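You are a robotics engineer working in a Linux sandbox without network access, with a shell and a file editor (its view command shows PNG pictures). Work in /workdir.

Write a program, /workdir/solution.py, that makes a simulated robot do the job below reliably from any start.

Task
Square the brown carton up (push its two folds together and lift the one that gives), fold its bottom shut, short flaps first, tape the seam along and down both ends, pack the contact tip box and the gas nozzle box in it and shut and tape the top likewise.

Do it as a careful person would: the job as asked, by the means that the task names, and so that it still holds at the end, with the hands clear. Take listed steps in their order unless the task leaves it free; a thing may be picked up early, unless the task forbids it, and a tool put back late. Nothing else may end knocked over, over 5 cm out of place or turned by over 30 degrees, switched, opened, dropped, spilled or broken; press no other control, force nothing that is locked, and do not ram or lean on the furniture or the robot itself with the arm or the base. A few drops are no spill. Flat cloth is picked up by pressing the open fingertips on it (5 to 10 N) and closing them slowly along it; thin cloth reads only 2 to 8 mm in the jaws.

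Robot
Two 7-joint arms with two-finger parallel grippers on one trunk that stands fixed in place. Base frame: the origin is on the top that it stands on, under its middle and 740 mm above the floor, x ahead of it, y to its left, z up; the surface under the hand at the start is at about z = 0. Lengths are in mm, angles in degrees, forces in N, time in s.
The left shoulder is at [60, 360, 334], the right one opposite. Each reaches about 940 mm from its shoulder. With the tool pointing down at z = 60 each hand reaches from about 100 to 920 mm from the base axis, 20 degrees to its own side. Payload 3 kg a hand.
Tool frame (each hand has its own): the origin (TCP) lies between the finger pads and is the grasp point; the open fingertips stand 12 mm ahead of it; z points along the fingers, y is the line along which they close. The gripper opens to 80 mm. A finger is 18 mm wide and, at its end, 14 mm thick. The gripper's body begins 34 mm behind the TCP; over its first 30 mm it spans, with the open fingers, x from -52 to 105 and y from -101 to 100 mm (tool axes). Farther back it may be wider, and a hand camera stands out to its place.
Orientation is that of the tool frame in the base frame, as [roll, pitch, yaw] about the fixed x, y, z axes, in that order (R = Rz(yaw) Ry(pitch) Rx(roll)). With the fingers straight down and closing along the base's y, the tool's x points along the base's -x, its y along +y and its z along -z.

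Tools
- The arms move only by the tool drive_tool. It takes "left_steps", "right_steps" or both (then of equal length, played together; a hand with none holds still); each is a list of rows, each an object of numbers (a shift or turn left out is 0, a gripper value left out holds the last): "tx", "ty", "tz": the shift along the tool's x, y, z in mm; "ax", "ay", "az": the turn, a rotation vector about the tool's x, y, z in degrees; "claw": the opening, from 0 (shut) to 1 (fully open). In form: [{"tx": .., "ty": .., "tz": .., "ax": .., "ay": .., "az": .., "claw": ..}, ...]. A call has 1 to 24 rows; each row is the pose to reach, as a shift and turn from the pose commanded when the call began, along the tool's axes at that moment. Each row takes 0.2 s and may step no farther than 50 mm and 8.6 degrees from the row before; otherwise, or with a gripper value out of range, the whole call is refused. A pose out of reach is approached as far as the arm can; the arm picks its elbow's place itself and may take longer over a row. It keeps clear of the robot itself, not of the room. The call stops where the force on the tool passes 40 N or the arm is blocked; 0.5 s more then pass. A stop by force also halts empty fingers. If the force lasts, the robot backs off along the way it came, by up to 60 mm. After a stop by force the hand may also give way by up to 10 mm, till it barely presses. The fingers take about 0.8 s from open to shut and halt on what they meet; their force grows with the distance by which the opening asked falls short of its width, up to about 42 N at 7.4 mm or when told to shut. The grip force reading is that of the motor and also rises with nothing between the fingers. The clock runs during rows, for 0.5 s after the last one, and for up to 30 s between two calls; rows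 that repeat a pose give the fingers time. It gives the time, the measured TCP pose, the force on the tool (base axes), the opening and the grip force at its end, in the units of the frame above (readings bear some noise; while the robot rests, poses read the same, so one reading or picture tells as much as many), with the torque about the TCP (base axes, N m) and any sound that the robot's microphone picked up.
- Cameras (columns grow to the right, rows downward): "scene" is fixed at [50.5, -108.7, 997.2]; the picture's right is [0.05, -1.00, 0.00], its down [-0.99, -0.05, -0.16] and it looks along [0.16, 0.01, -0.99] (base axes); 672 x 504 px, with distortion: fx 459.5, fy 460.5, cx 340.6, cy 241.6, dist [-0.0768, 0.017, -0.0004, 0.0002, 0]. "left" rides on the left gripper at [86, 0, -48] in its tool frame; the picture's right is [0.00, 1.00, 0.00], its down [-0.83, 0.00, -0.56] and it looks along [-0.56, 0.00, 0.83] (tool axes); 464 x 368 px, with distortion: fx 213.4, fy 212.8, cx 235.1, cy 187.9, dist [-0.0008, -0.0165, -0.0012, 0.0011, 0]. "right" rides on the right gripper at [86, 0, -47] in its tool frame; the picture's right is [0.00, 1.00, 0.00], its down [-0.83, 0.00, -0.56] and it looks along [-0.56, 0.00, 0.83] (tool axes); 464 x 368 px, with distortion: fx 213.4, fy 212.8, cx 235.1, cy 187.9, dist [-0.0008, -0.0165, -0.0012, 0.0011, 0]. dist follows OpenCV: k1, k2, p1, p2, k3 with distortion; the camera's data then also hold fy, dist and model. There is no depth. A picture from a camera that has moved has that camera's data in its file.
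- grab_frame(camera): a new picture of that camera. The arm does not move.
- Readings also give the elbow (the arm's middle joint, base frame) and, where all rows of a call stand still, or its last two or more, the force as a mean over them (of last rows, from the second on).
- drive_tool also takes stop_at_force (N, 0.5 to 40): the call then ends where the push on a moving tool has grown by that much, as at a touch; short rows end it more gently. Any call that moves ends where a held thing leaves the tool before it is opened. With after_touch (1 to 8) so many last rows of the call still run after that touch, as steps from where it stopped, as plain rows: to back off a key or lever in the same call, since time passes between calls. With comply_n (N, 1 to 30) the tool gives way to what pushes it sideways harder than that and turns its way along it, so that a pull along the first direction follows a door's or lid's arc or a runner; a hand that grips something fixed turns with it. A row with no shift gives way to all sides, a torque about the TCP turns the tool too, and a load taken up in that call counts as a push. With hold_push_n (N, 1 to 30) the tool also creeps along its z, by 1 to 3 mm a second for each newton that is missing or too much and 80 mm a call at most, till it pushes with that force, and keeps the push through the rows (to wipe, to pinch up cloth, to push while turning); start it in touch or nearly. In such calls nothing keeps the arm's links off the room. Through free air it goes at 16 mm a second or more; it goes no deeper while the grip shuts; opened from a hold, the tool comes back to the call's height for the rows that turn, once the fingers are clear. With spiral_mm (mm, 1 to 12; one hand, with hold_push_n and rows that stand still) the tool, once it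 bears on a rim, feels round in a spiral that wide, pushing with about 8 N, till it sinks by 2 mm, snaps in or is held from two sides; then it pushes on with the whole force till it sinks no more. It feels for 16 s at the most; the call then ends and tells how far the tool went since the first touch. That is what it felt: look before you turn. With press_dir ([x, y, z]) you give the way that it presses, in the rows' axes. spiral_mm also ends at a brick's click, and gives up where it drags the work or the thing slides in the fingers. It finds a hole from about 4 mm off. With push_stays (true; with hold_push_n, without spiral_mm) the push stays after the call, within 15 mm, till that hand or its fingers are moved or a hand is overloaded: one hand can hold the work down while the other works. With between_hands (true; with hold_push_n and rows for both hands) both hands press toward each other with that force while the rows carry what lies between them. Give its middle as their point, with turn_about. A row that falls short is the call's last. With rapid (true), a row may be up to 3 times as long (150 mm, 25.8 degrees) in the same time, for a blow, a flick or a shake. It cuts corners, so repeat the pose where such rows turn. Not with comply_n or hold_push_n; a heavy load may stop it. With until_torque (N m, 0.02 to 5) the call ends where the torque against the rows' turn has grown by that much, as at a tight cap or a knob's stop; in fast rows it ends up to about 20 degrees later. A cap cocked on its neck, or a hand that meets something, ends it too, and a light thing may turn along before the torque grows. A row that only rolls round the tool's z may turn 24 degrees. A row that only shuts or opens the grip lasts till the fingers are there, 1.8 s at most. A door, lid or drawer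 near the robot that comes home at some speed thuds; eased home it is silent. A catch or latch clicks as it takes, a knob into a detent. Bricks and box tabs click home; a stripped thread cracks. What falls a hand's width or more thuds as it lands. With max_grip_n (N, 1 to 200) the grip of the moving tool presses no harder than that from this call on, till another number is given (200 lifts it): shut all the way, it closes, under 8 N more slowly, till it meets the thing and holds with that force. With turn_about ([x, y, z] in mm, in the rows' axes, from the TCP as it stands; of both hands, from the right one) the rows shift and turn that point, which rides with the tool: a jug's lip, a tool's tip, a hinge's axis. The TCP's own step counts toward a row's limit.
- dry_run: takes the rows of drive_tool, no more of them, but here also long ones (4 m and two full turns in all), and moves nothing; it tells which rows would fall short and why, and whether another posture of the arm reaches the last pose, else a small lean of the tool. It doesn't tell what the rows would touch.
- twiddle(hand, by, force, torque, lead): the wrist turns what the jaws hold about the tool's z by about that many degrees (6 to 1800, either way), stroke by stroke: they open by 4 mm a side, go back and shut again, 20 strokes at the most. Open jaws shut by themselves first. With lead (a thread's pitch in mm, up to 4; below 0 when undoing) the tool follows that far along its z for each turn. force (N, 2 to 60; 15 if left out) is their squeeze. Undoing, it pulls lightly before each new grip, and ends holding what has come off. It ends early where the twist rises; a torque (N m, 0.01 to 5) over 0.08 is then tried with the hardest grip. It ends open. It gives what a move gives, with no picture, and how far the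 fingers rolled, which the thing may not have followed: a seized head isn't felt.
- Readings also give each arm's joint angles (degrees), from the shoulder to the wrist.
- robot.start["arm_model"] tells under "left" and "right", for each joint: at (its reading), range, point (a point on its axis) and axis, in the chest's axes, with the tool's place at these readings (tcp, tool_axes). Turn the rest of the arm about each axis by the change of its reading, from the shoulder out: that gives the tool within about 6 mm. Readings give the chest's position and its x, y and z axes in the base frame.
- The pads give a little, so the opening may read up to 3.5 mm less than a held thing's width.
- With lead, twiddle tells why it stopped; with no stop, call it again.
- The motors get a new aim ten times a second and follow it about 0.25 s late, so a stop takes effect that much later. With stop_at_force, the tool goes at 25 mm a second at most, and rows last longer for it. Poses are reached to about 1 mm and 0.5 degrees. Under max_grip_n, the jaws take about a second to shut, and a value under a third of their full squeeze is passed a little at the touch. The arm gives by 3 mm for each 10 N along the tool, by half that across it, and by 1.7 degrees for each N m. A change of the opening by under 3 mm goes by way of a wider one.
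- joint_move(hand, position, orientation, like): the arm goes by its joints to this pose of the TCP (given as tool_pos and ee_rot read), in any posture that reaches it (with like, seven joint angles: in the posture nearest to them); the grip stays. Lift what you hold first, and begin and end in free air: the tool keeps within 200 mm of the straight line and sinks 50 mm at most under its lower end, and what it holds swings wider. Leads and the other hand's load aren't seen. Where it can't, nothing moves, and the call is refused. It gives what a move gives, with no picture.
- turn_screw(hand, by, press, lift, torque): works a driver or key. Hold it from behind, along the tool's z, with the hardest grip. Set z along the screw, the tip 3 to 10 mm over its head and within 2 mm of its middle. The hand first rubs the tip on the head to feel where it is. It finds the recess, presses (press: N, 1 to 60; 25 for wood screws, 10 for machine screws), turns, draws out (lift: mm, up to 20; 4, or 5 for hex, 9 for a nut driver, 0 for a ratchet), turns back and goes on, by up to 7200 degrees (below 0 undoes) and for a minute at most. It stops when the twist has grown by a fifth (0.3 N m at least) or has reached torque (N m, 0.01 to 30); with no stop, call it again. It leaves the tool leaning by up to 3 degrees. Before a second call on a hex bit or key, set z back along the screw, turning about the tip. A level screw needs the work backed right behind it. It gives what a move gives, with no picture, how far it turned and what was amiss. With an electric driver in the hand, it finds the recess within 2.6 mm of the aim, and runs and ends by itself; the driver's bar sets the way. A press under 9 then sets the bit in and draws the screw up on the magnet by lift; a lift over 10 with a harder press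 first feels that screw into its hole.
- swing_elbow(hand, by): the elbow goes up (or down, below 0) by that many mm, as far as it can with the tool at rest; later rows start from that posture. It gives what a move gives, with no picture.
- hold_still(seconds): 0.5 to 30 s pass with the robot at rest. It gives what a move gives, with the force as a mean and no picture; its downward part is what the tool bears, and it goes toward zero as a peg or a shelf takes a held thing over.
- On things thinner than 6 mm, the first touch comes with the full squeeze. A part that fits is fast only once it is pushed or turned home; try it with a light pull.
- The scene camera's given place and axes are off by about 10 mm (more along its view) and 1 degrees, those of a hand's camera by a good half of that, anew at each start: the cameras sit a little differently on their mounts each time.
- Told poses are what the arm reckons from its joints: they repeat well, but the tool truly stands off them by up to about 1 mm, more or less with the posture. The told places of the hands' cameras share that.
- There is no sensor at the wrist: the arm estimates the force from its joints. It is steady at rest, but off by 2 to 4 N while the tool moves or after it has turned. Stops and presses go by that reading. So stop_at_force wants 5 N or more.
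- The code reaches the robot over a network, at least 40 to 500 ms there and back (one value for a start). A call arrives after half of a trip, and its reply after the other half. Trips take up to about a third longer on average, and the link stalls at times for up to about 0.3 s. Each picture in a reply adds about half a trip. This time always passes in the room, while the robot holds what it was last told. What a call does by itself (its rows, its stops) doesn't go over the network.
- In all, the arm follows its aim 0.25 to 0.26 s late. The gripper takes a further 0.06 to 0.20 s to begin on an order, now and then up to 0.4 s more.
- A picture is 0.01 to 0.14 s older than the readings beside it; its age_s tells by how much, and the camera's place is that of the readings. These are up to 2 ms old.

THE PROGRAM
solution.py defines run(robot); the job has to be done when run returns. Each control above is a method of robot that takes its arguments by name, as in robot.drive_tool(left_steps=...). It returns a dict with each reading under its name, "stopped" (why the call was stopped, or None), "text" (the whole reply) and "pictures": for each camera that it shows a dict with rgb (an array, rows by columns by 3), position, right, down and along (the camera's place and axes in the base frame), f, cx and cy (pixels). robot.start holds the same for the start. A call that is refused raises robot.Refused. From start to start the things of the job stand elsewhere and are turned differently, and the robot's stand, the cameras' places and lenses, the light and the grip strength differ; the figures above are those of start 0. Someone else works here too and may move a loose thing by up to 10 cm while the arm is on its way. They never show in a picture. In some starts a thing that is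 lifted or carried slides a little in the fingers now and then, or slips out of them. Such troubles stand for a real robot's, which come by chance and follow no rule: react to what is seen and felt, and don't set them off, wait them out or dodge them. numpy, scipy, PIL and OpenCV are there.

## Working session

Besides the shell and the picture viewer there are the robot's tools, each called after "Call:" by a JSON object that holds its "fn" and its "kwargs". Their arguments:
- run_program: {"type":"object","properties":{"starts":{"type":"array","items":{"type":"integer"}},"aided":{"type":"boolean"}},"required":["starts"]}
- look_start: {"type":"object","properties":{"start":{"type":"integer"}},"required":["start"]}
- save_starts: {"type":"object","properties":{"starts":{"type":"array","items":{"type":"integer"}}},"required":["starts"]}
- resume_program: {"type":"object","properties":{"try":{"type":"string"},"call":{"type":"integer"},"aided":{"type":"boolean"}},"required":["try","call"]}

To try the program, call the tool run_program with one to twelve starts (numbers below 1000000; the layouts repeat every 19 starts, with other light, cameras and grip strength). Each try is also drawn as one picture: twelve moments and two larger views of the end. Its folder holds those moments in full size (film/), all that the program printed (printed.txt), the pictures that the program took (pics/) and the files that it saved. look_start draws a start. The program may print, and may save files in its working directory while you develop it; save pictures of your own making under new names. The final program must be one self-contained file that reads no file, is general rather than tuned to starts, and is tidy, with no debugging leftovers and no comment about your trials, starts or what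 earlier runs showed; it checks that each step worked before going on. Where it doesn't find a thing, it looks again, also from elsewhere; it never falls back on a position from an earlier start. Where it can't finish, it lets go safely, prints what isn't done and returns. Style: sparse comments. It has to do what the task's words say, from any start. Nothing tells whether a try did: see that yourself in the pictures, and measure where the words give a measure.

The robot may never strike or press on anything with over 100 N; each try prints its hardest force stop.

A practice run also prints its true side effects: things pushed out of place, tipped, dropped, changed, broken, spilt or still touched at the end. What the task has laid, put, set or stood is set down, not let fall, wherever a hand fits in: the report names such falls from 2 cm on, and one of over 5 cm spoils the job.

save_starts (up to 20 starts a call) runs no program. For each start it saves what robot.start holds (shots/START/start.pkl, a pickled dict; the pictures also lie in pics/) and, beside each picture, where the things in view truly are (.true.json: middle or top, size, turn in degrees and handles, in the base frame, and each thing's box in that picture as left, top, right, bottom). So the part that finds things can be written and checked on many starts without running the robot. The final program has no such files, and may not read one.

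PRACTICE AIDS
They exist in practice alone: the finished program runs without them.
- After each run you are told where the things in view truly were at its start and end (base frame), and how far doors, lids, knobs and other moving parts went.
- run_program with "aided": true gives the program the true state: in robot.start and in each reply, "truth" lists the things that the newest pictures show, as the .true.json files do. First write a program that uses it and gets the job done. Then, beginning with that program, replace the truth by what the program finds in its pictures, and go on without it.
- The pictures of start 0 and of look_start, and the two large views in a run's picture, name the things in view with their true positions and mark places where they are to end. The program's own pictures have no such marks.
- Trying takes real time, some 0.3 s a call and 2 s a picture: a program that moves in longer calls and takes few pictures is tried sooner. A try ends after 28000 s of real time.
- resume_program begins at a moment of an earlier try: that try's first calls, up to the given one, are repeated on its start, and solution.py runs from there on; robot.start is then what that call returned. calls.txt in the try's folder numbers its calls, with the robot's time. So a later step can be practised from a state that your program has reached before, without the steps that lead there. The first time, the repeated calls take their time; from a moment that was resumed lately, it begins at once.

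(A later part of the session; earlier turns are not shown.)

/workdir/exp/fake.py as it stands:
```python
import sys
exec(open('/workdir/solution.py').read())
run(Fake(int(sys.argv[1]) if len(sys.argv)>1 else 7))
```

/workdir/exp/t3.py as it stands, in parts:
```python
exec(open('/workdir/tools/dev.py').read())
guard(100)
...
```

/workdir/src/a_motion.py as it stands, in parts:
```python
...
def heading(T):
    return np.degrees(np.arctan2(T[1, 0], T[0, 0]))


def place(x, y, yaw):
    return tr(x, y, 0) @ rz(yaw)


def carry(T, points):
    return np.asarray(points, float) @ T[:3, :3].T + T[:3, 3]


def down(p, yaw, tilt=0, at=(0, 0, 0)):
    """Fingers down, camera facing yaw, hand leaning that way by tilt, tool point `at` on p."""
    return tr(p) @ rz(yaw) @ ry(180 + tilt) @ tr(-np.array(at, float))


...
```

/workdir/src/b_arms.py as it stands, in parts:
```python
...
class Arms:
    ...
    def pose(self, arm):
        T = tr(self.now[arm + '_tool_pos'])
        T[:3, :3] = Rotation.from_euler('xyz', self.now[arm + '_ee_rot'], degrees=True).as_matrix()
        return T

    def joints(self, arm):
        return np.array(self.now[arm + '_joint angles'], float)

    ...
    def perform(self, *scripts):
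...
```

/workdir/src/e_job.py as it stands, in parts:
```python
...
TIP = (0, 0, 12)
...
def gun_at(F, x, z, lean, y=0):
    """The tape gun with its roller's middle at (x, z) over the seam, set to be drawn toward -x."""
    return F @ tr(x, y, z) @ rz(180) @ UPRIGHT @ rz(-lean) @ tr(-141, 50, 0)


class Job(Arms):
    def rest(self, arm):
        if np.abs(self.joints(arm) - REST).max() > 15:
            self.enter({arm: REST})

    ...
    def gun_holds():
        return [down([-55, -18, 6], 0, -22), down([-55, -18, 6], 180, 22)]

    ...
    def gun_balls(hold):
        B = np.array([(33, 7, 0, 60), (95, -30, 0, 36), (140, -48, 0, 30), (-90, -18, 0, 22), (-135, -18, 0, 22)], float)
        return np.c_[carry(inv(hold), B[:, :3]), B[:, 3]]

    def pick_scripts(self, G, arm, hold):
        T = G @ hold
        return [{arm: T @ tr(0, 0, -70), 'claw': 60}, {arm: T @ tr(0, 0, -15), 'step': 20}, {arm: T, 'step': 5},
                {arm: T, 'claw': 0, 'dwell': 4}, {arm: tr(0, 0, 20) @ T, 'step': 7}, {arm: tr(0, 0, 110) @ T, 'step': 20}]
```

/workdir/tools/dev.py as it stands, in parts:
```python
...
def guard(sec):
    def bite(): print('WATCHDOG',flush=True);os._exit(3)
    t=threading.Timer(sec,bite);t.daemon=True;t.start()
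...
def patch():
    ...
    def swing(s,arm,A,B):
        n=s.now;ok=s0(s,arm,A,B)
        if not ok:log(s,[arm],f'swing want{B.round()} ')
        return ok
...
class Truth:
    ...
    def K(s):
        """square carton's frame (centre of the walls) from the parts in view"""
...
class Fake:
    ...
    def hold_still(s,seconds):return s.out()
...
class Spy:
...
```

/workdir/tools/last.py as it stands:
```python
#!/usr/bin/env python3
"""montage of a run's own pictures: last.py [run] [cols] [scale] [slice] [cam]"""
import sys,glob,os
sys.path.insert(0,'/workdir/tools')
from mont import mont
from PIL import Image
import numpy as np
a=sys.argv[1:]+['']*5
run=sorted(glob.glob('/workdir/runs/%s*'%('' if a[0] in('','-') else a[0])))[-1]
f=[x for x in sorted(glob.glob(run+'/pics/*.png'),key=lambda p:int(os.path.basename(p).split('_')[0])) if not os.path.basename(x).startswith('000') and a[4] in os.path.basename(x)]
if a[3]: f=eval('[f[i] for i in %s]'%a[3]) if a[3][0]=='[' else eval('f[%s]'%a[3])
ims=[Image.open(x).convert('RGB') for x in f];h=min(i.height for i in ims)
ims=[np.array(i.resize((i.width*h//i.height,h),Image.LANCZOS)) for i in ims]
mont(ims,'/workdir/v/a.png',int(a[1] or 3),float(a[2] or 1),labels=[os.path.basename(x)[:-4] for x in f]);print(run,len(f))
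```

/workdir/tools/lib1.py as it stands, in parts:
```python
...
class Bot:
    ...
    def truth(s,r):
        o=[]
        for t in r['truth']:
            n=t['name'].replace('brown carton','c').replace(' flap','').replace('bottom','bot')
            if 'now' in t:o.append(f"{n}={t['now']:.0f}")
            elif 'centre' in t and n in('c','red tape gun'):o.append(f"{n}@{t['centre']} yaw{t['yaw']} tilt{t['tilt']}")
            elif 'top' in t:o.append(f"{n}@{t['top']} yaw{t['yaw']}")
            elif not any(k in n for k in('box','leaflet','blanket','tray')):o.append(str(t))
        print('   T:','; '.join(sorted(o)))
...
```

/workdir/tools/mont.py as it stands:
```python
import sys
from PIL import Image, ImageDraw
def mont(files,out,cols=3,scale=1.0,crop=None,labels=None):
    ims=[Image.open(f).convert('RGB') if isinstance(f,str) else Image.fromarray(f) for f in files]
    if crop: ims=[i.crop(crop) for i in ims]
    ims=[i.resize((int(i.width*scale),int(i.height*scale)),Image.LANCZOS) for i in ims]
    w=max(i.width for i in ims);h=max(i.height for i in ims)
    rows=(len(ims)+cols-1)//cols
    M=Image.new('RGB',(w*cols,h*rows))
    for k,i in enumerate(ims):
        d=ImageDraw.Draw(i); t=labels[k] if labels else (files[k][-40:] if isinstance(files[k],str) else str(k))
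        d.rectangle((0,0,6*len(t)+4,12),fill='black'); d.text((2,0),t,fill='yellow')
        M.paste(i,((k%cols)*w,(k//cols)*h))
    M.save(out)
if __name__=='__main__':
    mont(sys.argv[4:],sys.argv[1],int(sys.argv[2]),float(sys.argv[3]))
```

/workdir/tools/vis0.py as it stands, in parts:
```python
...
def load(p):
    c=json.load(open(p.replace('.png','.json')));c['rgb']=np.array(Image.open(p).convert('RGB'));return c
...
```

View /workdir/v/a.png

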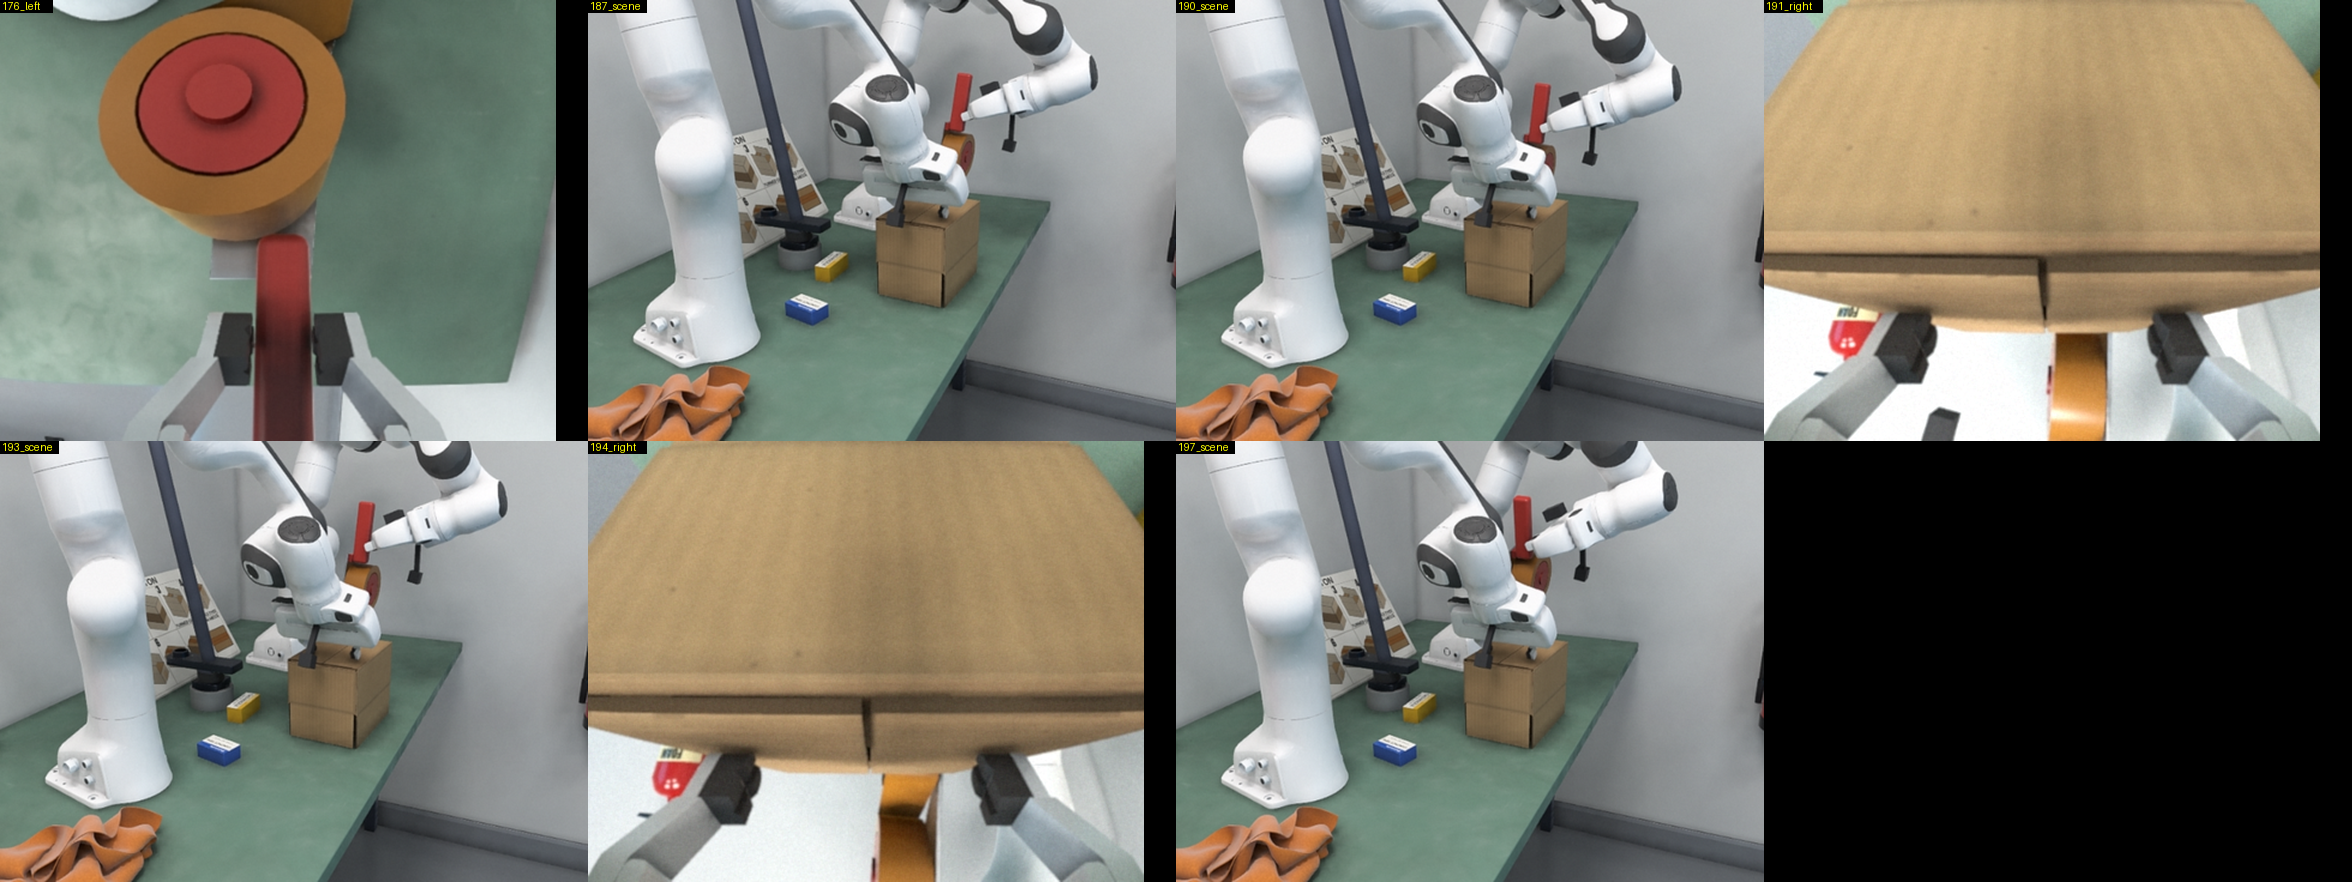

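```bash
cd /workdir; ls runs/030_start7/film runs/030_start7/pics | tr '\n' ' '; python3 - <<'E'
from PIL import Image
im=Image.open('/workdir/runs/030_start7/film.png');print(im.size)
w,h=im.size
a=im.crop((0,int(h*0.55),w,h));b=Image.open('/workdir/runs/030_start7/pics/198_right.png')
o=Image.new('RGB',(w+464,a.height));o.paste(a,(0,0));o.paste(b,(w,0));o.save('/workdir/v/a.png')
E
```

```text
runs/030_start7/film: 00_203s.png 01_213s.png 02_213s.png 03_222s.png 04_236s.png 05_236s.png 06_236s.png 07_240s.png 08_243s.png 09_251s.png 10_251s.png 11_252s.png  runs/030_start7/pics: 176_left.json 176_left.png 177_scene.json 177_scene.png 187_scene.json 187_scene.png 190_scene.json 190_scene.png 191_right.json 191_right.png 193_scene.json 193_scene.png 194_right.json 194_right.png 197_scene.json 197_scene.png 198_right.json 198_right.png (1280, 1000)
```

View /workdir/v/a.png

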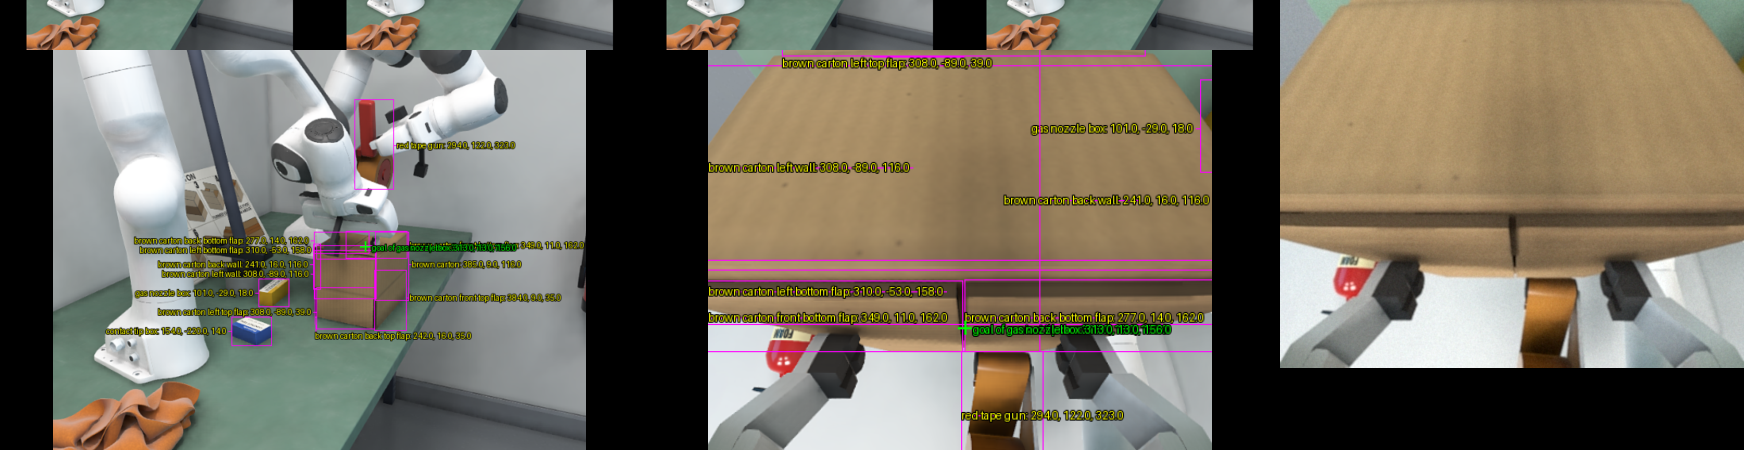

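```bash
cd /workdir; sed -n 139,150p runs/030_start7/calls.txt; cat > solution.py <<'E'
exec(open('/workdir/tools/dev.py').read())
def run(robot):
    guard(300);patch();j=Job(Spy(robot));t=Truth(robot)
    j.bounds=np.array([[-150,-700],[900,690.]])
    hold=j.gun_holds()[1]
    def g():
        d=t('left',show=False).get('red tape gun');G=j.pose('left')@inv(hold)
        print(d,carry(inv(G),[d['centre']]+d.get('handles',[])))
    g()
    j.load['left']=j.gun_balls(hold)
    A=j.joints('left');B=np.array([108,-18,-90,127,9,116,-158.])
    for k in(.25,.5,.75,1):
        j.swing('left',j.joints('left'),A+(B-A)*k);g()
    robot.hold_still(seconds=5);g()
E
```

```text
139 222.1 s grab_frame
140 222.4 s grab_frame
141 225.4 s joint_move
142 227.2 s joint_move
143 228.8 s joint_move
144 231.5 s joint_move
145 233.0 s drive_tool
146 235.8 s drive_tool
147 236.0 s grab_frame
148 237.7 s drive_tool
149 239.3 s drive_tool
150 239.5 s grab_frame
```

Call:
{"fn": "resume_program", "kwargs": {"try": "029_start7", "call": 139, "aided": true}}

```text
start 7: the program ran to its end; ended at 237 s after 11 calls; force stops 0; side effects: tape gun is still touched; picture: runs/031_start7/film.png
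truly, at the start (base frame, mm): contact tip box middle [154.0, -220.0, 14.0], turned 167.0 degrees; brown carton inside top [196.0, 168.0, 74.0], turned 21.0 degrees; gas nozzle box middle [101.0, -29.0, 18.0], turned -88.0 degrees; red tape gun middle [246.0, 475.0, 29.0], turned 180.0 degrees; brown carton back top flap middle [283.0, 331.0, 11.0], turned to 0.0 degrees (shut 90.0, open 0.0); brown carton back wall middle [312.0, 255.0, 11.0], turned to 178.0 degrees (shut 90.0, open 0.0); brown carton front top flap middle [152.0, 280.0, 2.0], turned to 0.0 degrees (shut 90.0, open 0.0); brown carton right bottom flap middle [368.0, 194.0, 4.0], turned to -0.0 degrees (shut 90.0, open 0.0); brown carton left top flap middle [126.0, 266.0, 8.0], turned to 0.0 degrees (shut 90.0, open 0.0); brown carton back bottom flap middle [342.0, 180.0, 11.0], turned to 0.0 degrees (shut 90.0, open 0.0); brown carton left wall middle [154.0, 194.0, 8.0], turned to 2.0 degrees (shut 90.0, open 0.0)
truly, at the end (base frame, mm): brown carton middle [384.0, 10.0, 117.0], turned 87.0 degrees; contact tip box middle [154.0, -220.0, 14.0], turned 167.0 degrees; brown carton inside top [313.0, 13.0, 156.0], turned 87.0 degrees; gas nozzle box middle [101.0, -29.0, 18.0], turned -88.0 degrees; red tape gun middle [299.0, 244.0, 266.0], turned -137.0 degrees; brown carton right bottom flap middle [316.0, 79.0, 161.0], turned to 85.6 degrees (shut 90.0, open 0.0); brown carton right wall middle [317.0, 114.0, 117.0], turned to 90.4 degrees (shut 90.0, open 0.0); brown carton front bottom flap middle [364.0, 11.0, 191.0], turned to 34.9 degrees (shut 90.0, open 0.0); brown carton back bottom flap middle [265.0, 14.0, 188.0], turned to 43.5 degrees (shut 90.0, open 0.0); brown carton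 back wall middle [241.0, 16.0, 117.0], turned to 89.6 degrees (shut 90.0, open 0.0); brown carton left bottom flap middle [309.0, -53.0, 160.0], turned to 86.5 degrees (shut 90.0, open 0.0); brown carton front top flap middle [384.0, 10.0, 35.0], turned to 0.2 degrees (shut 90.0, open 0.0); brown carton back top flap middle [242.0, 16.0, 35.0], turned to 1.4 degrees (shut 90.0, open 0.0); brown carton left wall middle [308.0, -89.0, 117.0], turned to 90.4 degrees (shut 90.0, open 0.0); brown carton left top flap middle [308.0, -89.0, 39.0], turned to -0.0 degrees (shut 90.0, open 0.0)
truly, parts that move: brown carton back top flap turns from 90 (shut) to 0 (open) degrees: 0 at the start, 0 to 1.4 on the way, 1.4 at the end; brown carton back wall turns from 90 (shut) to 0 (open) degrees: 178 at the start, 89.6 to 178 on the way, 89.6 at the end; brown carton front top flap turns from 90 (shut) to 0 (open) degrees: 0 at the start, 0 to 0.2 on the way, 0.2 at the end; brown carton right bottom flap turns from 90 (shut) to 0 (open) degrees: -0 at the start, -0 to 85.6 on the way, 85.6 at the end; brown carton left top flap turns from 90 (shut) to 0 (open) degrees: 0 at the start, 0 to 0 on the way, -0 at the end; brown carton back bottom flap turns from 90 (shut) to 0 (open) degrees: 0 at the start, 0 to 43.5 on the way, 43.5 at the end; brown carton left wall turns from 90 (shut) to 0 (open) degrees: 2 at the start, 2 to 90.4 on the way, 90.4 at the end; brown carton right wall turns from 90 (shut) to 0 (open) degrees: 90.4 at the start, 90.4 to 90.4 on the way, 90.4 at the end
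{'name': 'red tape gun', 'centre': [254.0, 476.0, 91.0], 'size': [307.0, 125.0, 58.0], 'yaw': -180.0, 'tilt': 26, 'foot_top_z': [-4.0, 187.0], 'handles': [[337.0, 493.0, 133.0]]} [[ -8.   -0.9 -47.4]
 [-91.2 -17.9  -6. ]]
{'name': 'red tape gun', 'centre': [263.0, 361.0, 110.0], 'size': [307.0, 125.0, 58.0], 'yaw': 159.0, 'tilt': 42, 'foot_top_z': [-9.0, 228.0], 'handles': [[352.0, 342.0, 140.0]]} [[ -8.1  -0.9 -46.7]
 [-93.3 -17.8  -6.2]]
{'name': 'red tape gun', 'centre': [262.0, 284.0, 161.0], 'size': [307.0, 125.0, 58.0], 'yaw': 146.0, 'tilt': 77, 'foot_top_z': [10.0, 312.0], 'handles': [[333.0, 242.0, 208.0]]} [[ -8.4  -1.7 -48. ]
 [-91.7 -18.2  -5.6]]
{'name': 'red tape gun', 'centre': [276.0, 258.0, 218.0], 'size': [307.0, 125.0, 58.0], 'yaw': 124.0, 'tilt': 94, 'foot_top_z': [52.0, 385.0], 'handles': [[306.0, 208.0, 294.0]]} [[  1.4  -2.  -33.9]
 [-91.  -17.4 -13.6]]
{'name': 'red tape gun', 'centre': [299.0, 244.0, 266.0], 'size': [307.0, 125.0, 58.0], 'yaw': -137.0, 'tilt': 95, 'foot_top_z': [106.0, 426.0], 'handles': [[306.0, 235.0, 361.0]]} [[  4.6  -1.5 -24.7]
 [-89.4 -17.7 -17. ]]
{'name': 'red tape gun', 'centre': [299.0, 244.0, 266.0], 'size': [307.0, 125.0, 58.0], 'yaw': -137.0, 'tilt': 95, 'foot_top_z': [106.0, 426.0], 'handles': [[306.0, 235.0, 360.0]]} [[  4.6  -1.5 -24.7]
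 [-88.4 -17.6 -17. ]]
```

```bash
cd /workdir; ls runs/029_start7/pics/*.png runs/031_start7/pics/*.png | tr '\n' ' '; sed -n 132,140p runs/029_start7/calls.txt;echo; sed -n 132,141p runs/031_start7/calls.txt; python3 - <<'E'
import sys,glob;sys.path.insert(0,'tools')
from mont import mont
from PIL import Image
import numpy as np
f=glob.glob('runs/029*/pics/*left.png')+sorted(glob.glob('runs/031*/pics/*left.png'))[:2]+sorted(glob.glob('runs/031*/pics/*left.png'))[-1:]
mont([np.array(Image.open(x).convert('RGB')) for x in f],'v/a.png',4,1.0,labels=[x[5:8]+x[-13:] for x in f])
E
```

```text
runs/029_start7/pics/161_scene.png runs/029_start7/pics/162_scene.png runs/029_start7/pics/173_scene.png runs/029_start7/pics/174_left.png runs/031_start7/pics/177_left.png runs/031_start7/pics/178_left.png runs/031_start7/pics/180_left.png runs/031_start7/pics/182_left.png runs/031_start7/pics/184_left.png runs/031_start7/pics/186_left.png runs/031_start7/pics/189_left.png 132 213.5 s joint_move
133 214.8 s drive_tool
134 216.2 s drive_tool
135 218.3 s drive_tool
136 219.9 s drive_tool
137 221.6 s drive_tool
138 221.9 s grab_frame
139 222.3 s grab_frame
140 226.7 s joint_move

132 213.5 s joint_move
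133 214.8 s drive_tool
134 216.2 s drive_tool
135 218.3 s drive_tool
136 219.9 s drive_tool
137 221.6 s drive_tool
138 221.9 s grab_frame
139 222.1 s grab_frame
140 222.4 s grab_frame
141 224.0 s joint_move
```

View /workdir/v/a.png

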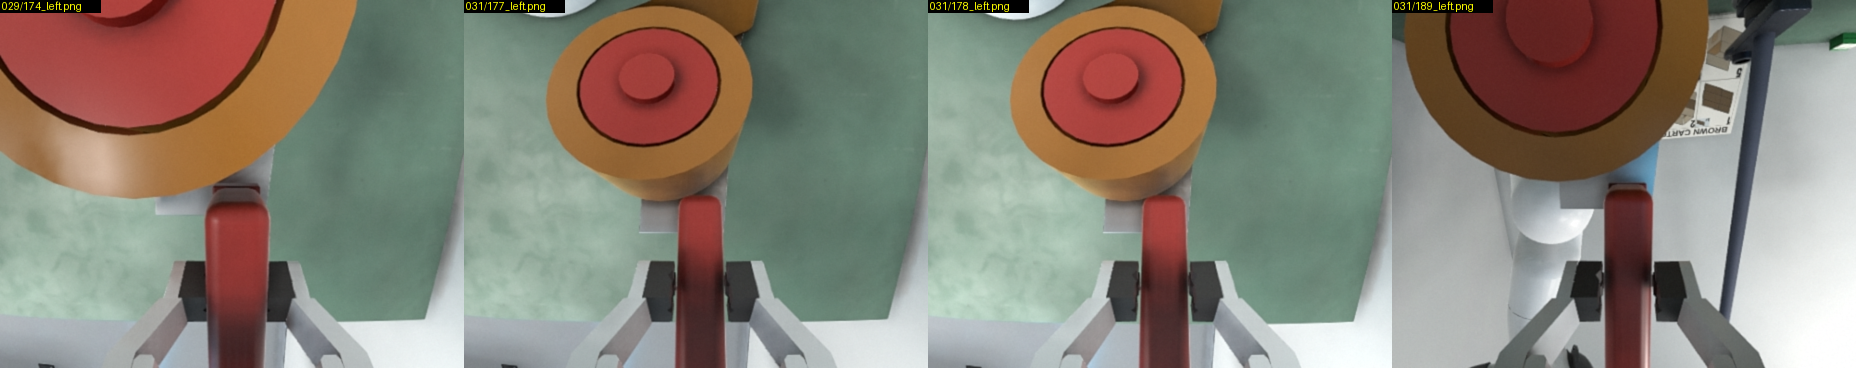

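```bash
cd /workdir
sed -i 's/return \[down(\[-55, -18, 6\], 0, -22), down(\[-55, -18, 6\], 180, 22)\]/return [down([-52, -18, 1], 180, 20)]/' src/e_job.py
cat >> tools/dev.py <<'E'
def true_hold(j,t,arm,hold):
    d=t(arm,show=False).get('red tape gun')
    if d is None:print('no gun');return hold
    G=j.pose(arm)@inv(hold);c,h=carry(inv(G),[d['centre'],d['handles'][0]]);v=c-h
    D=tr(c[0],0,c[2])@ry(-np.degrees(np.arctan2(v[2],v[0])));print('  gun slip',c,'%.0f deg'%np.degrees(np.arctan2(v[2],v[0])),h)
    return inv(D)@hold
E
cat > solution.py <<'E'
exec(open('/workdir/tools/dev.py').read())
def run(robot):
    guard(400);patch();j=Job(Spy(robot));t=Truth(robot)
    j.bounds=np.array([[-150,-700],[900,690.]])
    t('scene');K=t.K()
    if K is None:K=tr(314,14,117)@rz(88)@rx(-90)
    j.things['carton']=(K,np.array([104,116,74]))
    F=place(K[0,3],K[1,3],heading(K))@tr(0,0,162.5)
    G=tr(246,475,29)@rz(180)
    arm,holder='left','right'
    hold=j.gun_holds()[0]
    j.rest(holder)
    j.perform(j.pick_scripts(G,arm,hold));true_hold(j,t,arm,hold)
    j.load[arm]=j.gun_balls(hold)
    g=lambda *a:gun_at(F,*a)@hold
    h=lambda z,x=-45:F@down([x,0,z+4.5],0,-30,TIP)
    j.perform([{arm:g(170,-30,95),holder:h(100)},{holder:h(55),'step':20,'claw':80},{holder:h(-3),'step':6},lambda:true_hold(j,t,arm,hold)])
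E
python3 exp/fake.py | tail -3 | cut -c1-130
```

```text
29 r p[312 -37 232] lag[ 0. -0.  0.] 0.0d F[0 0 0] w80 q[ 36 -21  17 161  62  26 -89] 
32 r p[312 -37 174] lag[0. 0. 0.] 0.0d F[0 0 0] w80 q[  40   -9   16  159   80   18 -107] 
no gun
```

Call:
{"fn": "resume_program", "kwargs": {"try": "028_start7", "call": 127, "aided": true}}

```text
start 7: the program crashed; ended at 216 s after 8 calls; force stops 1, the hardest at 54 N; side effects: tape gun is still touched; picture: runs/032_start7/film.png
truly, at the start (base frame, mm): contact tip box middle [154.0, -220.0, 14.0], turned 167.0 degrees; brown carton inside top [196.0, 168.0, 74.0], turned 21.0 degrees; gas nozzle box middle [101.0, -29.0, 18.0], turned -88.0 degrees; red tape gun middle [246.0, 475.0, 29.0], turned 180.0 degrees; brown carton back top flap middle [283.0, 331.0, 11.0], turned to 0.0 degrees (shut 90.0, open 0.0); brown carton back wall middle [312.0, 255.0, 11.0], turned to 178.0 degrees (shut 90.0, open 0.0); brown carton front top flap middle [152.0, 280.0, 2.0], turned to 0.0 degrees (shut 90.0, open 0.0); brown carton right bottom flap middle [368.0, 194.0, 4.0], turned to -0.0 degrees (shut 90.0, open 0.0); brown carton left top flap middle [126.0, 266.0, 8.0], turned to 0.0 degrees (shut 90.0, open 0.0); brown carton back bottom flap middle [342.0, 180.0, 11.0], turned to 0.0 degrees (shut 90.0, open 0.0); brown carton left wall middle [154.0, 194.0, 8.0], turned to 2.0 degrees (shut 90.0, open 0.0)
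truly, at the end (base frame, mm): brown carton middle [384.0, 10.0, 117.0], turned 87.0 degrees; contact tip box middle [154.0, -220.0, 14.0], turned 167.0 degrees; brown carton inside top [313.0, 13.0, 156.0], turned 87.0 degrees; gas nozzle box middle [101.0, -29.0, 18.0], turned -88.0 degrees; red tape gun middle [238.0, 488.0, 32.0], turned -168.0 degrees; brown carton right top flap middle [317.0, 114.0, 39.0], turned to 1.3 degrees (shut 90.0, open 0.0); brown carton right wall middle [317.0, 114.0, 117.0], turned to 90.4 degrees (shut 90.0, open 0.0); brown carton right bottom flap middle [316.0, 79.0, 161.0], turned to 85.6 degrees (shut 90.0, open 0.0)
truly, parts that move: brown carton back top flap turns from 90 (shut) to 0 (open) degrees: 0 at the start, 0 to 1.4 on the way, 1.4 at the end; brown carton back wall turns from 90 (shut) to 0 (open) degrees: 178 at the start, 89.6 to 178 on the way, 89.6 at the end; brown carton front top flap turns from 90 (shut) to 0 (open) degrees: 0 at the start, 0 to 0.2 on the way, 0.2 at the end; brown carton right bottom flap turns from 90 (shut) to 0 (open) degrees: -0 at the start, -0 to 85.6 on the way, 85.6 at the end; brown carton left top flap turns from 90 (shut) to 0 (open) degrees: 0 at the start, 0 to 0 on the way, -0 at the end; brown carton back bottom flap turns from 90 (shut) to 0 (open) degrees: 0 at the start, 0 to 43.5 on the way, 43.5 at the end; brown carton left wall turns from 90 (shut) to 0 (open) degrees: 2 at the start, 2 to 90.4 on the way, 90.4 at the end; brown carton front bottom flap turns from 90 (shut) to 0 (open) degrees: 34.9 at the start, 34.9 to 34.9 on the way, 34.9 at the end
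   T: back bot=44; back top=1; front bot=35; left bot=86; left wall=90; right bot=86; right top=1; K[313.  13. 117.] x[0.05, 1.0, -0.0] y[-0.0, -0.0, -1.0]
  choose 12 l[ 79  65 -84 157  65  71 -68] m12 c87 0.0s
208 l p[533 402 399] lag[ 0.   0.1 -0.1] 0.4d F[-2  0 -2] w60 q[ -4 -15   0 125   0  70  -5] 
215 l p[306 496  55] lag[ 3.1  2.5 10.7] 2.2d F[ 2 -1 34] w60 q[ 75  62 -74 159  71  61 -69] 
216 FAIL l p[307 496  56] lag[0. 0. 0.] 0.0d F[1 1 6] w60 q[ 76  62 -74 159  71  60 -68] stopped in row 2 (left hand): the force on the tool passed its limit at 54 N (the readings are 
Traceback (most recent call last):
  File "solution.py", line 13, in run
    j.perform(j.pick_scripts(G,arm,hold));true_hold(j,t,arm,hold)
    ~~~~~~~~~^^^^^^^^^^^^^^^^^^^^^^^^^^^^
  File "/workdir/src/b_arms.py", line 217, in perform
    raise Trouble('a hand met more resistance than it should')
<run_path>.Trouble: a hand met more resistance than it should
```

```bash
cd /workdir
python3 - <<'E'
s=open('solution.py').read()
s=s.replace("    j.perform(j.pick_scripts(G,arm,hold));true_hold(j,t,arm,hold)","""    for _ in range(3):
        j.perform(j.pick_scripts(G,arm,hold)[:1])
        d=t(arm,show=False).get('red tape gun')
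        if d is None:break
        G2=tr(d['centre'])@rz(d['yaw']);same=gap(G,G2)[0]<2;G=G2;print(d['centre'],d['yaw'])
        if same:break
    j.perform(j.pick_scripts(G,arm,hold));true_hold(j,t,arm,hold)""")
open('solution.py','w').write(s)
E
python3 exp/fake.py | tail -1 | cut -c1-130
```

```text
no gun
```

Call:
{"fn": "resume_program", "kwargs": {"try": "028_start7", "call": 127, "aided": true}}

```text
start 7: the program ran to its end; ended at 251 s after 28 calls; force stops 0; side effects: carton back bottom is still touched; carton front bottom is still touched; tape gun is still touched; picture: runs/033_start7/film.png
truly, at the start (base frame, mm): contact tip box middle [154.0, -220.0, 14.0], turned 167.0 degrees; brown carton inside top [196.0, 168.0, 74.0], turned 21.0 degrees; gas nozzle box middle [101.0, -29.0, 18.0], turned -88.0 degrees; red tape gun middle [246.0, 475.0, 29.0], turned 180.0 degrees; brown carton back top flap middle [283.0, 331.0, 11.0], turned to 0.0 degrees (shut 90.0, open 0.0); brown carton back wall middle [312.0, 255.0, 11.0], turned to 178.0 degrees (shut 90.0, open 0.0); brown carton front top flap middle [152.0, 280.0, 2.0], turned to 0.0 degrees (shut 90.0, open 0.0); brown carton right bottom flap middle [368.0, 194.0, 4.0], turned to -0.0 degrees (shut 90.0, open 0.0); brown carton left top flap middle [126.0, 266.0, 8.0], turned to 0.0 degrees (shut 90.0, open 0.0); brown carton back bottom flap middle [342.0, 180.0, 11.0], turned to 0.0 degrees (shut 90.0, open 0.0); brown carton left wall middle [154.0, 194.0, 8.0], turned to 2.0 degrees (shut 90.0, open 0.0)
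truly, at the end (base frame, mm): brown carton middle [384.0, 9.0, 116.0], turned 87.0 degrees; contact tip box middle [154.0, -220.0, 14.0], turned 167.0 degrees; brown carton inside top [313.0, 13.0, 156.0], turned 87.0 degrees; gas nozzle box middle [101.0, -29.0, 18.0], turned -88.0 degrees; brown carton left bottom flap middle [309.0, -53.0, 158.0], turned to 89.6 degrees (shut 90.0, open 0.0); brown carton back bottom flap middle [276.0, 14.0, 163.0], turned to 88.7 degrees (shut 90.0, open 0.0); brown carton front bottom flap middle [349.0, 11.0, 163.0], turned to 88.7 degrees (shut 90.0, open 0.0); red tape gun middle [323.0, 244.0, 269.0], turned -96.0 degrees; brown carton left wall middle [308.0, -89.0, 116.0], turned to 89.9 degrees (shut 90.0, open 0.0); brown carton back wall middle [241.0, 16.0, 116.0], turned to 90.1 degrees (shut 90.0, open 0.0); brown carton left top flap middle [308.0, -89.0, 39.0], turned to -0.0 degrees (shut 90.0, open 0.0); brown carton back top flap middle [242.0, 16.0, 35.0], turned to 1.1 degrees (shut 90.0, open 0.0); brown carton front top flap middle [384.0, 9.0, 35.0], turned to 0.8 degrees (shut 90.0, open 0.0)
truly, parts that move: brown carton back top flap turns from 90 (shut) to 0 (open) degrees: 0 at the start, 0 to 1.4 on the way, 1.1 at the end; brown carton back wall turns from 90 (shut) to 0 (open) degrees: 178 at the start, 89.6 to 178 on the way, 90.1 at the end; brown carton front top flap turns from 90 (shut) to 0 (open) degrees: 0 at the start, 0 to 0.8 on the way, 0.8 at the end; brown carton right bottom flap turns from 90 (shut) to 0 (open) degrees: -0 at the start, -0 to 89.6 on the way, 89.6 at the end; brown carton left top flap turns from 90 (shut) to 0 (open) degrees: 0 at the start, 0 to 0 on the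 way, -0 at the end; brown carton back bottom flap turns from 90 (shut) to 0 (open) degrees: 0 at the start, 0 to 88.7 on the way, 88.7 at the end; brown carton left wall turns from 90 (shut) to 0 (open) degrees: 2 at the start, 2 to 90.4 on the way, 89.9 at the end; brown carton front bottom flap turns from 90 (shut) to 0 (open) degrees: 34.9 at the start, 34.9 to 88.7 on the way, 88.7 at the end
   T: back bot=44; back top=1; front bot=35; left bot=86; left wall=90; right bot=86; right top=1; K[313.  13. 117.] x[0.05, 1.0, -0.0] y[-0.0, -0.0, -1.0]
  choose 14 l[ 79  65 -84 157  65  71 -68] m17 c94 0.0s
208 l p[533 402 399] lag[ 0.   0.1 -0.1] 0.4d F[-2  0 -2] w60 q[ -4 -15   0 125   0  70  -5] 
[240.0, 486.0, 29.0] -170.0
  choose 15 l[ 73  77 -84 155  71  83 -68] m19 c65 0.0s
215 l p[322 493  96] lag[-0.  -0.  -0.1] 0.2d F[ 0 -1 -2] w60 q[ 78  61 -84 158  63  68 -66] 
[240.0, 486.0, 29.0] -170.0
  choose 14 l[ 73  73 -84 156  69  79 -67] m14 c65 0.0s
218 l p[311 516  96] lag[-0.5 -0.5 -0.1] 0.1d F[ 0  0 -3] w60 q[ 73  73 -84 156  69  79 -67] 
219 l p[293 514  44] lag[-0.1 -0.1  0. ] 0.1d F[ 1  1 -2] w60 q[ 70  73 -74 157  78  74 -69] 
221 l p[288 512  30] lag[-0.2 -0.3 -0.3] 0.1d F[ 1  0 -2] w60 q[ 70  73 -71 157  81  73 -69] 
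223 l p[288 512  30] lag[-0.2 -0.4 -0.3] 0.0d F[ 1  1 -2] w22 q[ 70  73 -71 157  81  73 -70] 
224 l p[288 512  50] lag[-0.4 -0.6 -0.2] 0.5d F[ 0 -1 -6] w22 q[ 72  73 -75 158  78  74 -69] 
226 l p[288 513 140] lag[-0.4 -0.1  0.3] 0.2d F[ 1  1 -7] w22 q[ 78  74 -94 160  62  83 -68] 
  gun slip [-1.4  0.1 -0.2] -0 deg [-94.9 -17.8   0.6]
  choose 14 l[ -99   -4  113  127   16  121 -176] m33 c149 r[-69  69 108 159 -68  46   4] m14 c26 0.0s
239 swing want[-35.   3.  39. 127. -22.  39. -12.] r p[ 635 -347  284] lag[ 0.4 -0.1  0.1] 0.2d F[-1  5 -3] w0 q[-20   3  24 127 -20  39 -13] 
239 swing want[-66.  21.  78. 129. -43.   9. -19.] r p[ 635 -347  284] lag[ 0.4 -0.1  0.1] 0.2d F[-1  5 -3] w0 q[-20   3  24 127 -20  39 -13] 
248 r p[310 -38 232] lag[-0.3  0.2 -0.2] 0.2d F[-4  2 -4] w80 q[-68  64  99 160 -76  39   6] 
251 r p[310 -38 179] lag[-0.1 -0.1  4.9] 0.5d F[-3  3 14] w79 q[-62  61  87 159 -88  32  11] 
  gun slip [-0.2 -0.7 -0.1] -0 deg [-94.1 -17.8   0.7]
```

```bash
cd /workdir; tail -1 runs/033_start7/calls.txt; cat > solution.py <<'E'
exec(open('/workdir/tools/dev.py').read())
def run(robot):
    guard(400);patch();j=Job(Spy(robot));t=Truth(robot)
    j.bounds=np.array([[-150,-700],[900,690.]])
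    F=place(312.5,12.5,87)@tr(0,0,162)
    arm,holder='left','right'
    hold=j.gun_holds()[0]
    j.load[arm]=j.gun_balls(hold)
    g=lambda *a:gun_at(F,*a)@hold
    h=lambda z,x=-45:F@down([x,0,z+4.5],0,-30,TIP)
    D=j.drive
    D(right=h(-3),step=3)
    D(left=g(124,-48,95),step=15);D(left=g(110,-48,95),step=3)
    D(left=g(110,0,95),step=5)
    D(left=[g(104+6*cos(a),2+11*sin(a),95-a/6) for a in(30,60,90)],step=3,turn=3)
    D(left=g(75,11.5,80),step=5);t('scene',holder);true_hold(j,t,arm,hold)
    D(right=[h(40,-60),F@down([-260,0,110],0,0)],step=20);t('scene',holder)
    D(left=g(0,11.5,80),step=8);t('scene',holder)
    D(left=g(-95,11.5,45),step=8,turn=3);t('scene',holder)
    D(left=[g(-104-10*cos(a),2+10*sin(a),40) for a in(90,60,30,0)],step=3);t('scene',holder)
    D(left=g(-114,-48,40),step=5);t('scene',holder)
    D(left=g(-114,-48,65),turn=3);t('scene',holder)
    D(left=g(-150,-20,65),step=8);t('scene',holder)
    D(left=g(-150,120,65),step=15);t('scene',holder)
E
python3 exp/fake.py | grep -c LIMIT
```

```text
155 250.9 s grab_frame
13
```

Call:
{"fn": "resume_program", "kwargs": {"try": "033_start7", "call": 155, "aided": true}}

```text
start 7: the program ran to its end; ended at 297 s after 33 calls; force stops 6, the hardest at 47 N; side effects: tape gun is still touched; picture: runs/034_start7/film.png
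truly, at the start (base frame, mm): contact tip box middle [154.0, -220.0, 14.0], turned 167.0 degrees; brown carton inside top [196.0, 168.0, 74.0], turned 21.0 degrees; gas nozzle box middle [101.0, -29.0, 18.0], turned -88.0 degrees; red tape gun middle [246.0, 475.0, 29.0], turned 180.0 degrees; brown carton back top flap middle [283.0, 331.0, 11.0], turned to 0.0 degrees (shut 90.0, open 0.0); brown carton back wall middle [312.0, 255.0, 11.0], turned to 178.0 degrees (shut 90.0, open 0.0); brown carton front top flap middle [152.0, 280.0, 2.0], turned to 0.0 degrees (shut 90.0, open 0.0); brown carton right bottom flap middle [368.0, 194.0, 4.0], turned to -0.0 degrees (shut 90.0, open 0.0); brown carton left top flap middle [126.0, 266.0, 8.0], turned to 0.0 degrees (shut 90.0, open 0.0); brown carton back bottom flap middle [342.0, 180.0, 11.0], turned to 0.0 degrees (shut 90.0, open 0.0); brown carton left wall middle [154.0, 194.0, 8.0], turned to 2.0 degrees (shut 90.0, open 0.0)
truly, at the end (base frame, mm): brown carton middle [385.0, 8.0, 117.0], turned 87.0 degrees; contact tip box middle [154.0, -220.0, 14.0], turned 167.0 degrees; brown carton inside top [313.0, 12.0, 156.0], turned 87.0 degrees; gas nozzle box middle [101.0, -29.0, 18.0], turned -88.0 degrees; red tape gun middle [305.0, -140.0, 362.0], turned 92.0 degrees; brown carton left wall middle [308.0, -90.0, 117.0], turned to 89.8 degrees (shut 90.0, open 0.0); brown carton left bottom flap middle [310.0, -54.0, 158.0], turned to 90.0 degrees (shut 90.0, open 0.0); brown carton left top flap middle [308.0, -90.0, 39.0], turned to -0.0 degrees (shut 90.0, open 0.0); brown carton front bottom flap middle [349.0, 10.0, 162.0], turned to 90.3 degrees (shut 90.0, open 0.0); brown carton back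 bottom flap middle [277.0, 14.0, 162.0], turned to 90.3 degrees (shut 90.0, open 0.0); brown carton back wall middle [242.0, 16.0, 117.0], turned to 90.2 degrees (shut 90.0, open 0.0); brown carton front top flap middle [384.0, 8.0, 35.0], turned to 1.3 degrees (shut 90.0, open 0.0); brown carton back top flap middle [242.0, 16.0, 35.0], turned to 0.3 degrees (shut 90.0, open 0.0); orange spatter blanket middle [155.0, -589.0, 23.0], its own corners [[173.0, -600.0, 1.0], [203.0, -456.0, 27.0], [159.0, -579.0, 67.0], [81.0, -745.0, 6.0]], 24% lying open
truly, parts that move: brown carton back top flap turns from 90 (shut) to 0 (open) degrees: 0 at the start, 0 to 1.4 on the way, 0.3 at the end; brown carton back wall turns from 90 (shut) to 0 (open) degrees: 178 at the start, 89.6 to 178 on the way, 90.2 at the end; brown carton front top flap turns from 90 (shut) to 0 (open) degrees: 0 at the start, 0 to 1.4 on the way, 1.3 at the end; brown carton right bottom flap turns from 90 (shut) to 0 (open) degrees: -0 at the start, -0 to 90 on the way, 90 at the end; brown carton left top flap turns from 90 (shut) to 0 (open) degrees: 0 at the start, 0 to 0 on the way, -0 at the end; brown carton back bottom flap turns from 90 (shut) to 0 (open) degrees: 0 at the start, 0 to 90.4 on the way, 90.3 at the end; brown carton left wall turns from 90 (shut) to 0 (open) degrees: 2 at the start, 2 to 90.4 on the way, 89.8 at the end; brown carton front bottom flap turns from 90 (shut) to 0 (open) degrees: 34.9 at the start, 34.9 to 90.3 on the way, 90.3 at the end
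ag[-0.5  0.3 -3.8] 0.3d F[-2  1  1] w80 q[-108   70  133  168  -44   79  -24] 
   T: back bot=90; back top=1; front bot=90; front top=1; left bot=90; left wall=90; K[313.  12. 116.] x[0.05, 1.0, -0.0] y[-0.0, -0.0, -1.0]
274 l p[315  10 371] lag[ 1.5 -0.3  2.2] 0.3d F[1 1 3] w22 q[ -91  -27  118  101   44  136 -151]  heard:rip, rip
   T: back bot=90; back top=1; front bot=90; front top=1; left bot=90; left wall=90; K[313.  12. 116.] x[0.05, 1.0, -0.0] y[0.0, -0.0, -1.0]
280 FAIL l p[ 309 -140  348] lag[0. 0. 0.] 0.0d F[1 0 3] w22 q[-102  -50  128   69   69  147 -109] stopped in row 22 (left hand): the force on the tool passed its limit at 40 N (the readings are heard:rip, rip, rip
   T: back bot=90; back top=1; front bot=90; front top=1; left bot=90; left wall=90; K[313.  12. 116.] x[0.06, 1.0, -0.0] y[0.0, -0.0, -1.0]
284 FAIL l p[ 310 -161  344] lag[0. 0. 0.] 0.0d F[ 2  3 -2] w22 q[-104  -53  130   64   74  146 -102] stopped in row 11 (left hand): the force on the tool passed its limit at 40 N (the readings are heard:rip
   T: back bot=90; back top=1; front bot=90; left bot=90; left wall=90; K[313.  12. 117.] x[0.06, 1.0, -0.0] y[0.0, -0.0, -1.0]
288 FAIL l p[ 310 -168  342] lag[0. 0. 0.] 0.0d F[ 1  3 -1] w22 q[-96 -81  85  64 129 170 -91] stopped in row 6 (left hand): the force on the tool passed its limit at 47 N (the readings are 
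   T: back bot=90; back top=1; front bot=90; front top=1; left bot=90; left wall=90; K[313.  12. 117.] x[0.06, 1.0, 0.0] y[0.0, 0.0, -1.0]
291 FAIL l p[ 306 -149  320] lag[0. 0. 0.] 0.0d F[0 3 5] w30 q[ -93  -82   85   68  116  171 -115] stopped in row 6 (left hand): the force on the tool passed its limit at 40 N (the readings are  heard:rip, rip
   T: back bot=90; front bot=90; front top=1; left bot=90; left wall=90; K[314.  12. 116.] x[0.06, 1.0, -0.0] y[0.0, -0.0, -1.0]
294 FAIL l p[ 307 -170  331] lag[0. 0. 0.] 0.0d F[1 1 7] w27 q[ -94  -77   91   64  116  165 -108] stopped in row 6 (left hand): the force on the tool passed its limit at 43 N (the readings are  heard:rip
   T: back bot=90; front bot=90; front top=1; left bot=90; left wall=90; K[314.  12. 116.] x[0.06, 1.0, -0.0] y[0.0, -0.0, -1.0]
297 FAIL l p[ 308 -177  394] lag[0. 0. 0.] 0.0d F[ 2  2 -4] w22 q[-97 -69  96  61 117 164 -99] stopped in row 7 (right hand): the force on the tool passed its limit at 40 N (the readings are heard:rip
   T: back bot=90; front bot=90; front top=1; left bot=90; left wall=90; K[314.  12. 117.] x[0.06, 1.0, -0.0] y[0.0, -0.0, -1.0]
```

```bash
cd /workdir; head -14 runs/034_start7/printed.txt | cut -c1-200; tools/last.py - 4 1.0 "[0,1,3,4,5,6,7,8,15,16]"
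```

```text
252 r p[310 -38 178] lag[0.3 0.3 4.5] 0.5d F[-4  1 25] w79 q[-62  61  87 159 -88  32  11] 
254 l p[323 184 303] lag[ 0.6 -0.6 -0.9] 0.4d F[ 0  0 -2] w22 q[ -94  -15  111  124   24  122 -180] 
255 l p[323 172 303] lag[ 0.8  1.6 -0.1] 1.5d F[ 0  6 -3] w22 q[ -93  -16  112  123   25  122 -178] 
258 l p[323 172 351] lag[ 0.8  1.2 -0.5] 1.4d F[ 2  5 -3] w22 q[ -89   -8  108  121   24  126 -171]  heard:rip, rip
263 l p[320 114 370] lag[ 0.7 -0.  -0.1] 0.2d F[ 0  2 -3] w22 q[ -88  -16  111  113   29  132 -157]  heard:rip
265 l p[319  85 371] lag[1.5 0.1 1.8] 0.4d F[0 3 5] w22 q[ -88  -19  113  110   33  133 -156]  heard:rip
   T: back bot=90; back top=1; front bot=90; front top=1; left bot=90; left wall=90; right bot=90; K[313.  13. 116.] x[0.05, 1.0, -0.0] y[-0.0, -0.0, -1.0]
  gun slip [-1.1 -0.2 -0.2] -1 deg [-93.8 -18.    0.6]
271 r p[ 298 -247  268] lag[-0.5  0.3 -3.8] 0.3d F[-2  1  1] w80 q[-108   70  133  168  -44   79  -24] 
   T: back bot=90; back top=1; front bot=90; front top=1; left bot=90; left wall=90; K[313.  12. 116.] x[0.05, 1.0, -0.0] y[-0.0, -0.0, -1.0]
274 l p[315  10 371] lag[ 1.5 -0.3  2.2] 0.3d F[1 1 3] w22 q[ -91  -27  118  101   44  136 -151]  heard:rip, rip
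   T: back bot=90; back top=1; front bot=90; front top=1; left bot=90; left wall=90; K[313.  12. 116.] x[0.05, 1.0, -0.0] y[0.0, -0.0, -1.0]
280 FAIL l p[ 309 -140  348] lag[0. 0. 0.] 0.0d F[1 0 3] w22 q[-102  -50  128   69   69  147 -109] stopped in row 22 (left hand): the force on the tool passed its limit at 40 N (the readings are heard
   T: back bot=90; back top=1; front bot=90; front top=1; left bot=90; left wall=90; K[313.  12. 116.] x[0.06, 1.0, -0.0] y[0.0, -0.0, -1.0]
/workdir/runs/034_start7 10
```

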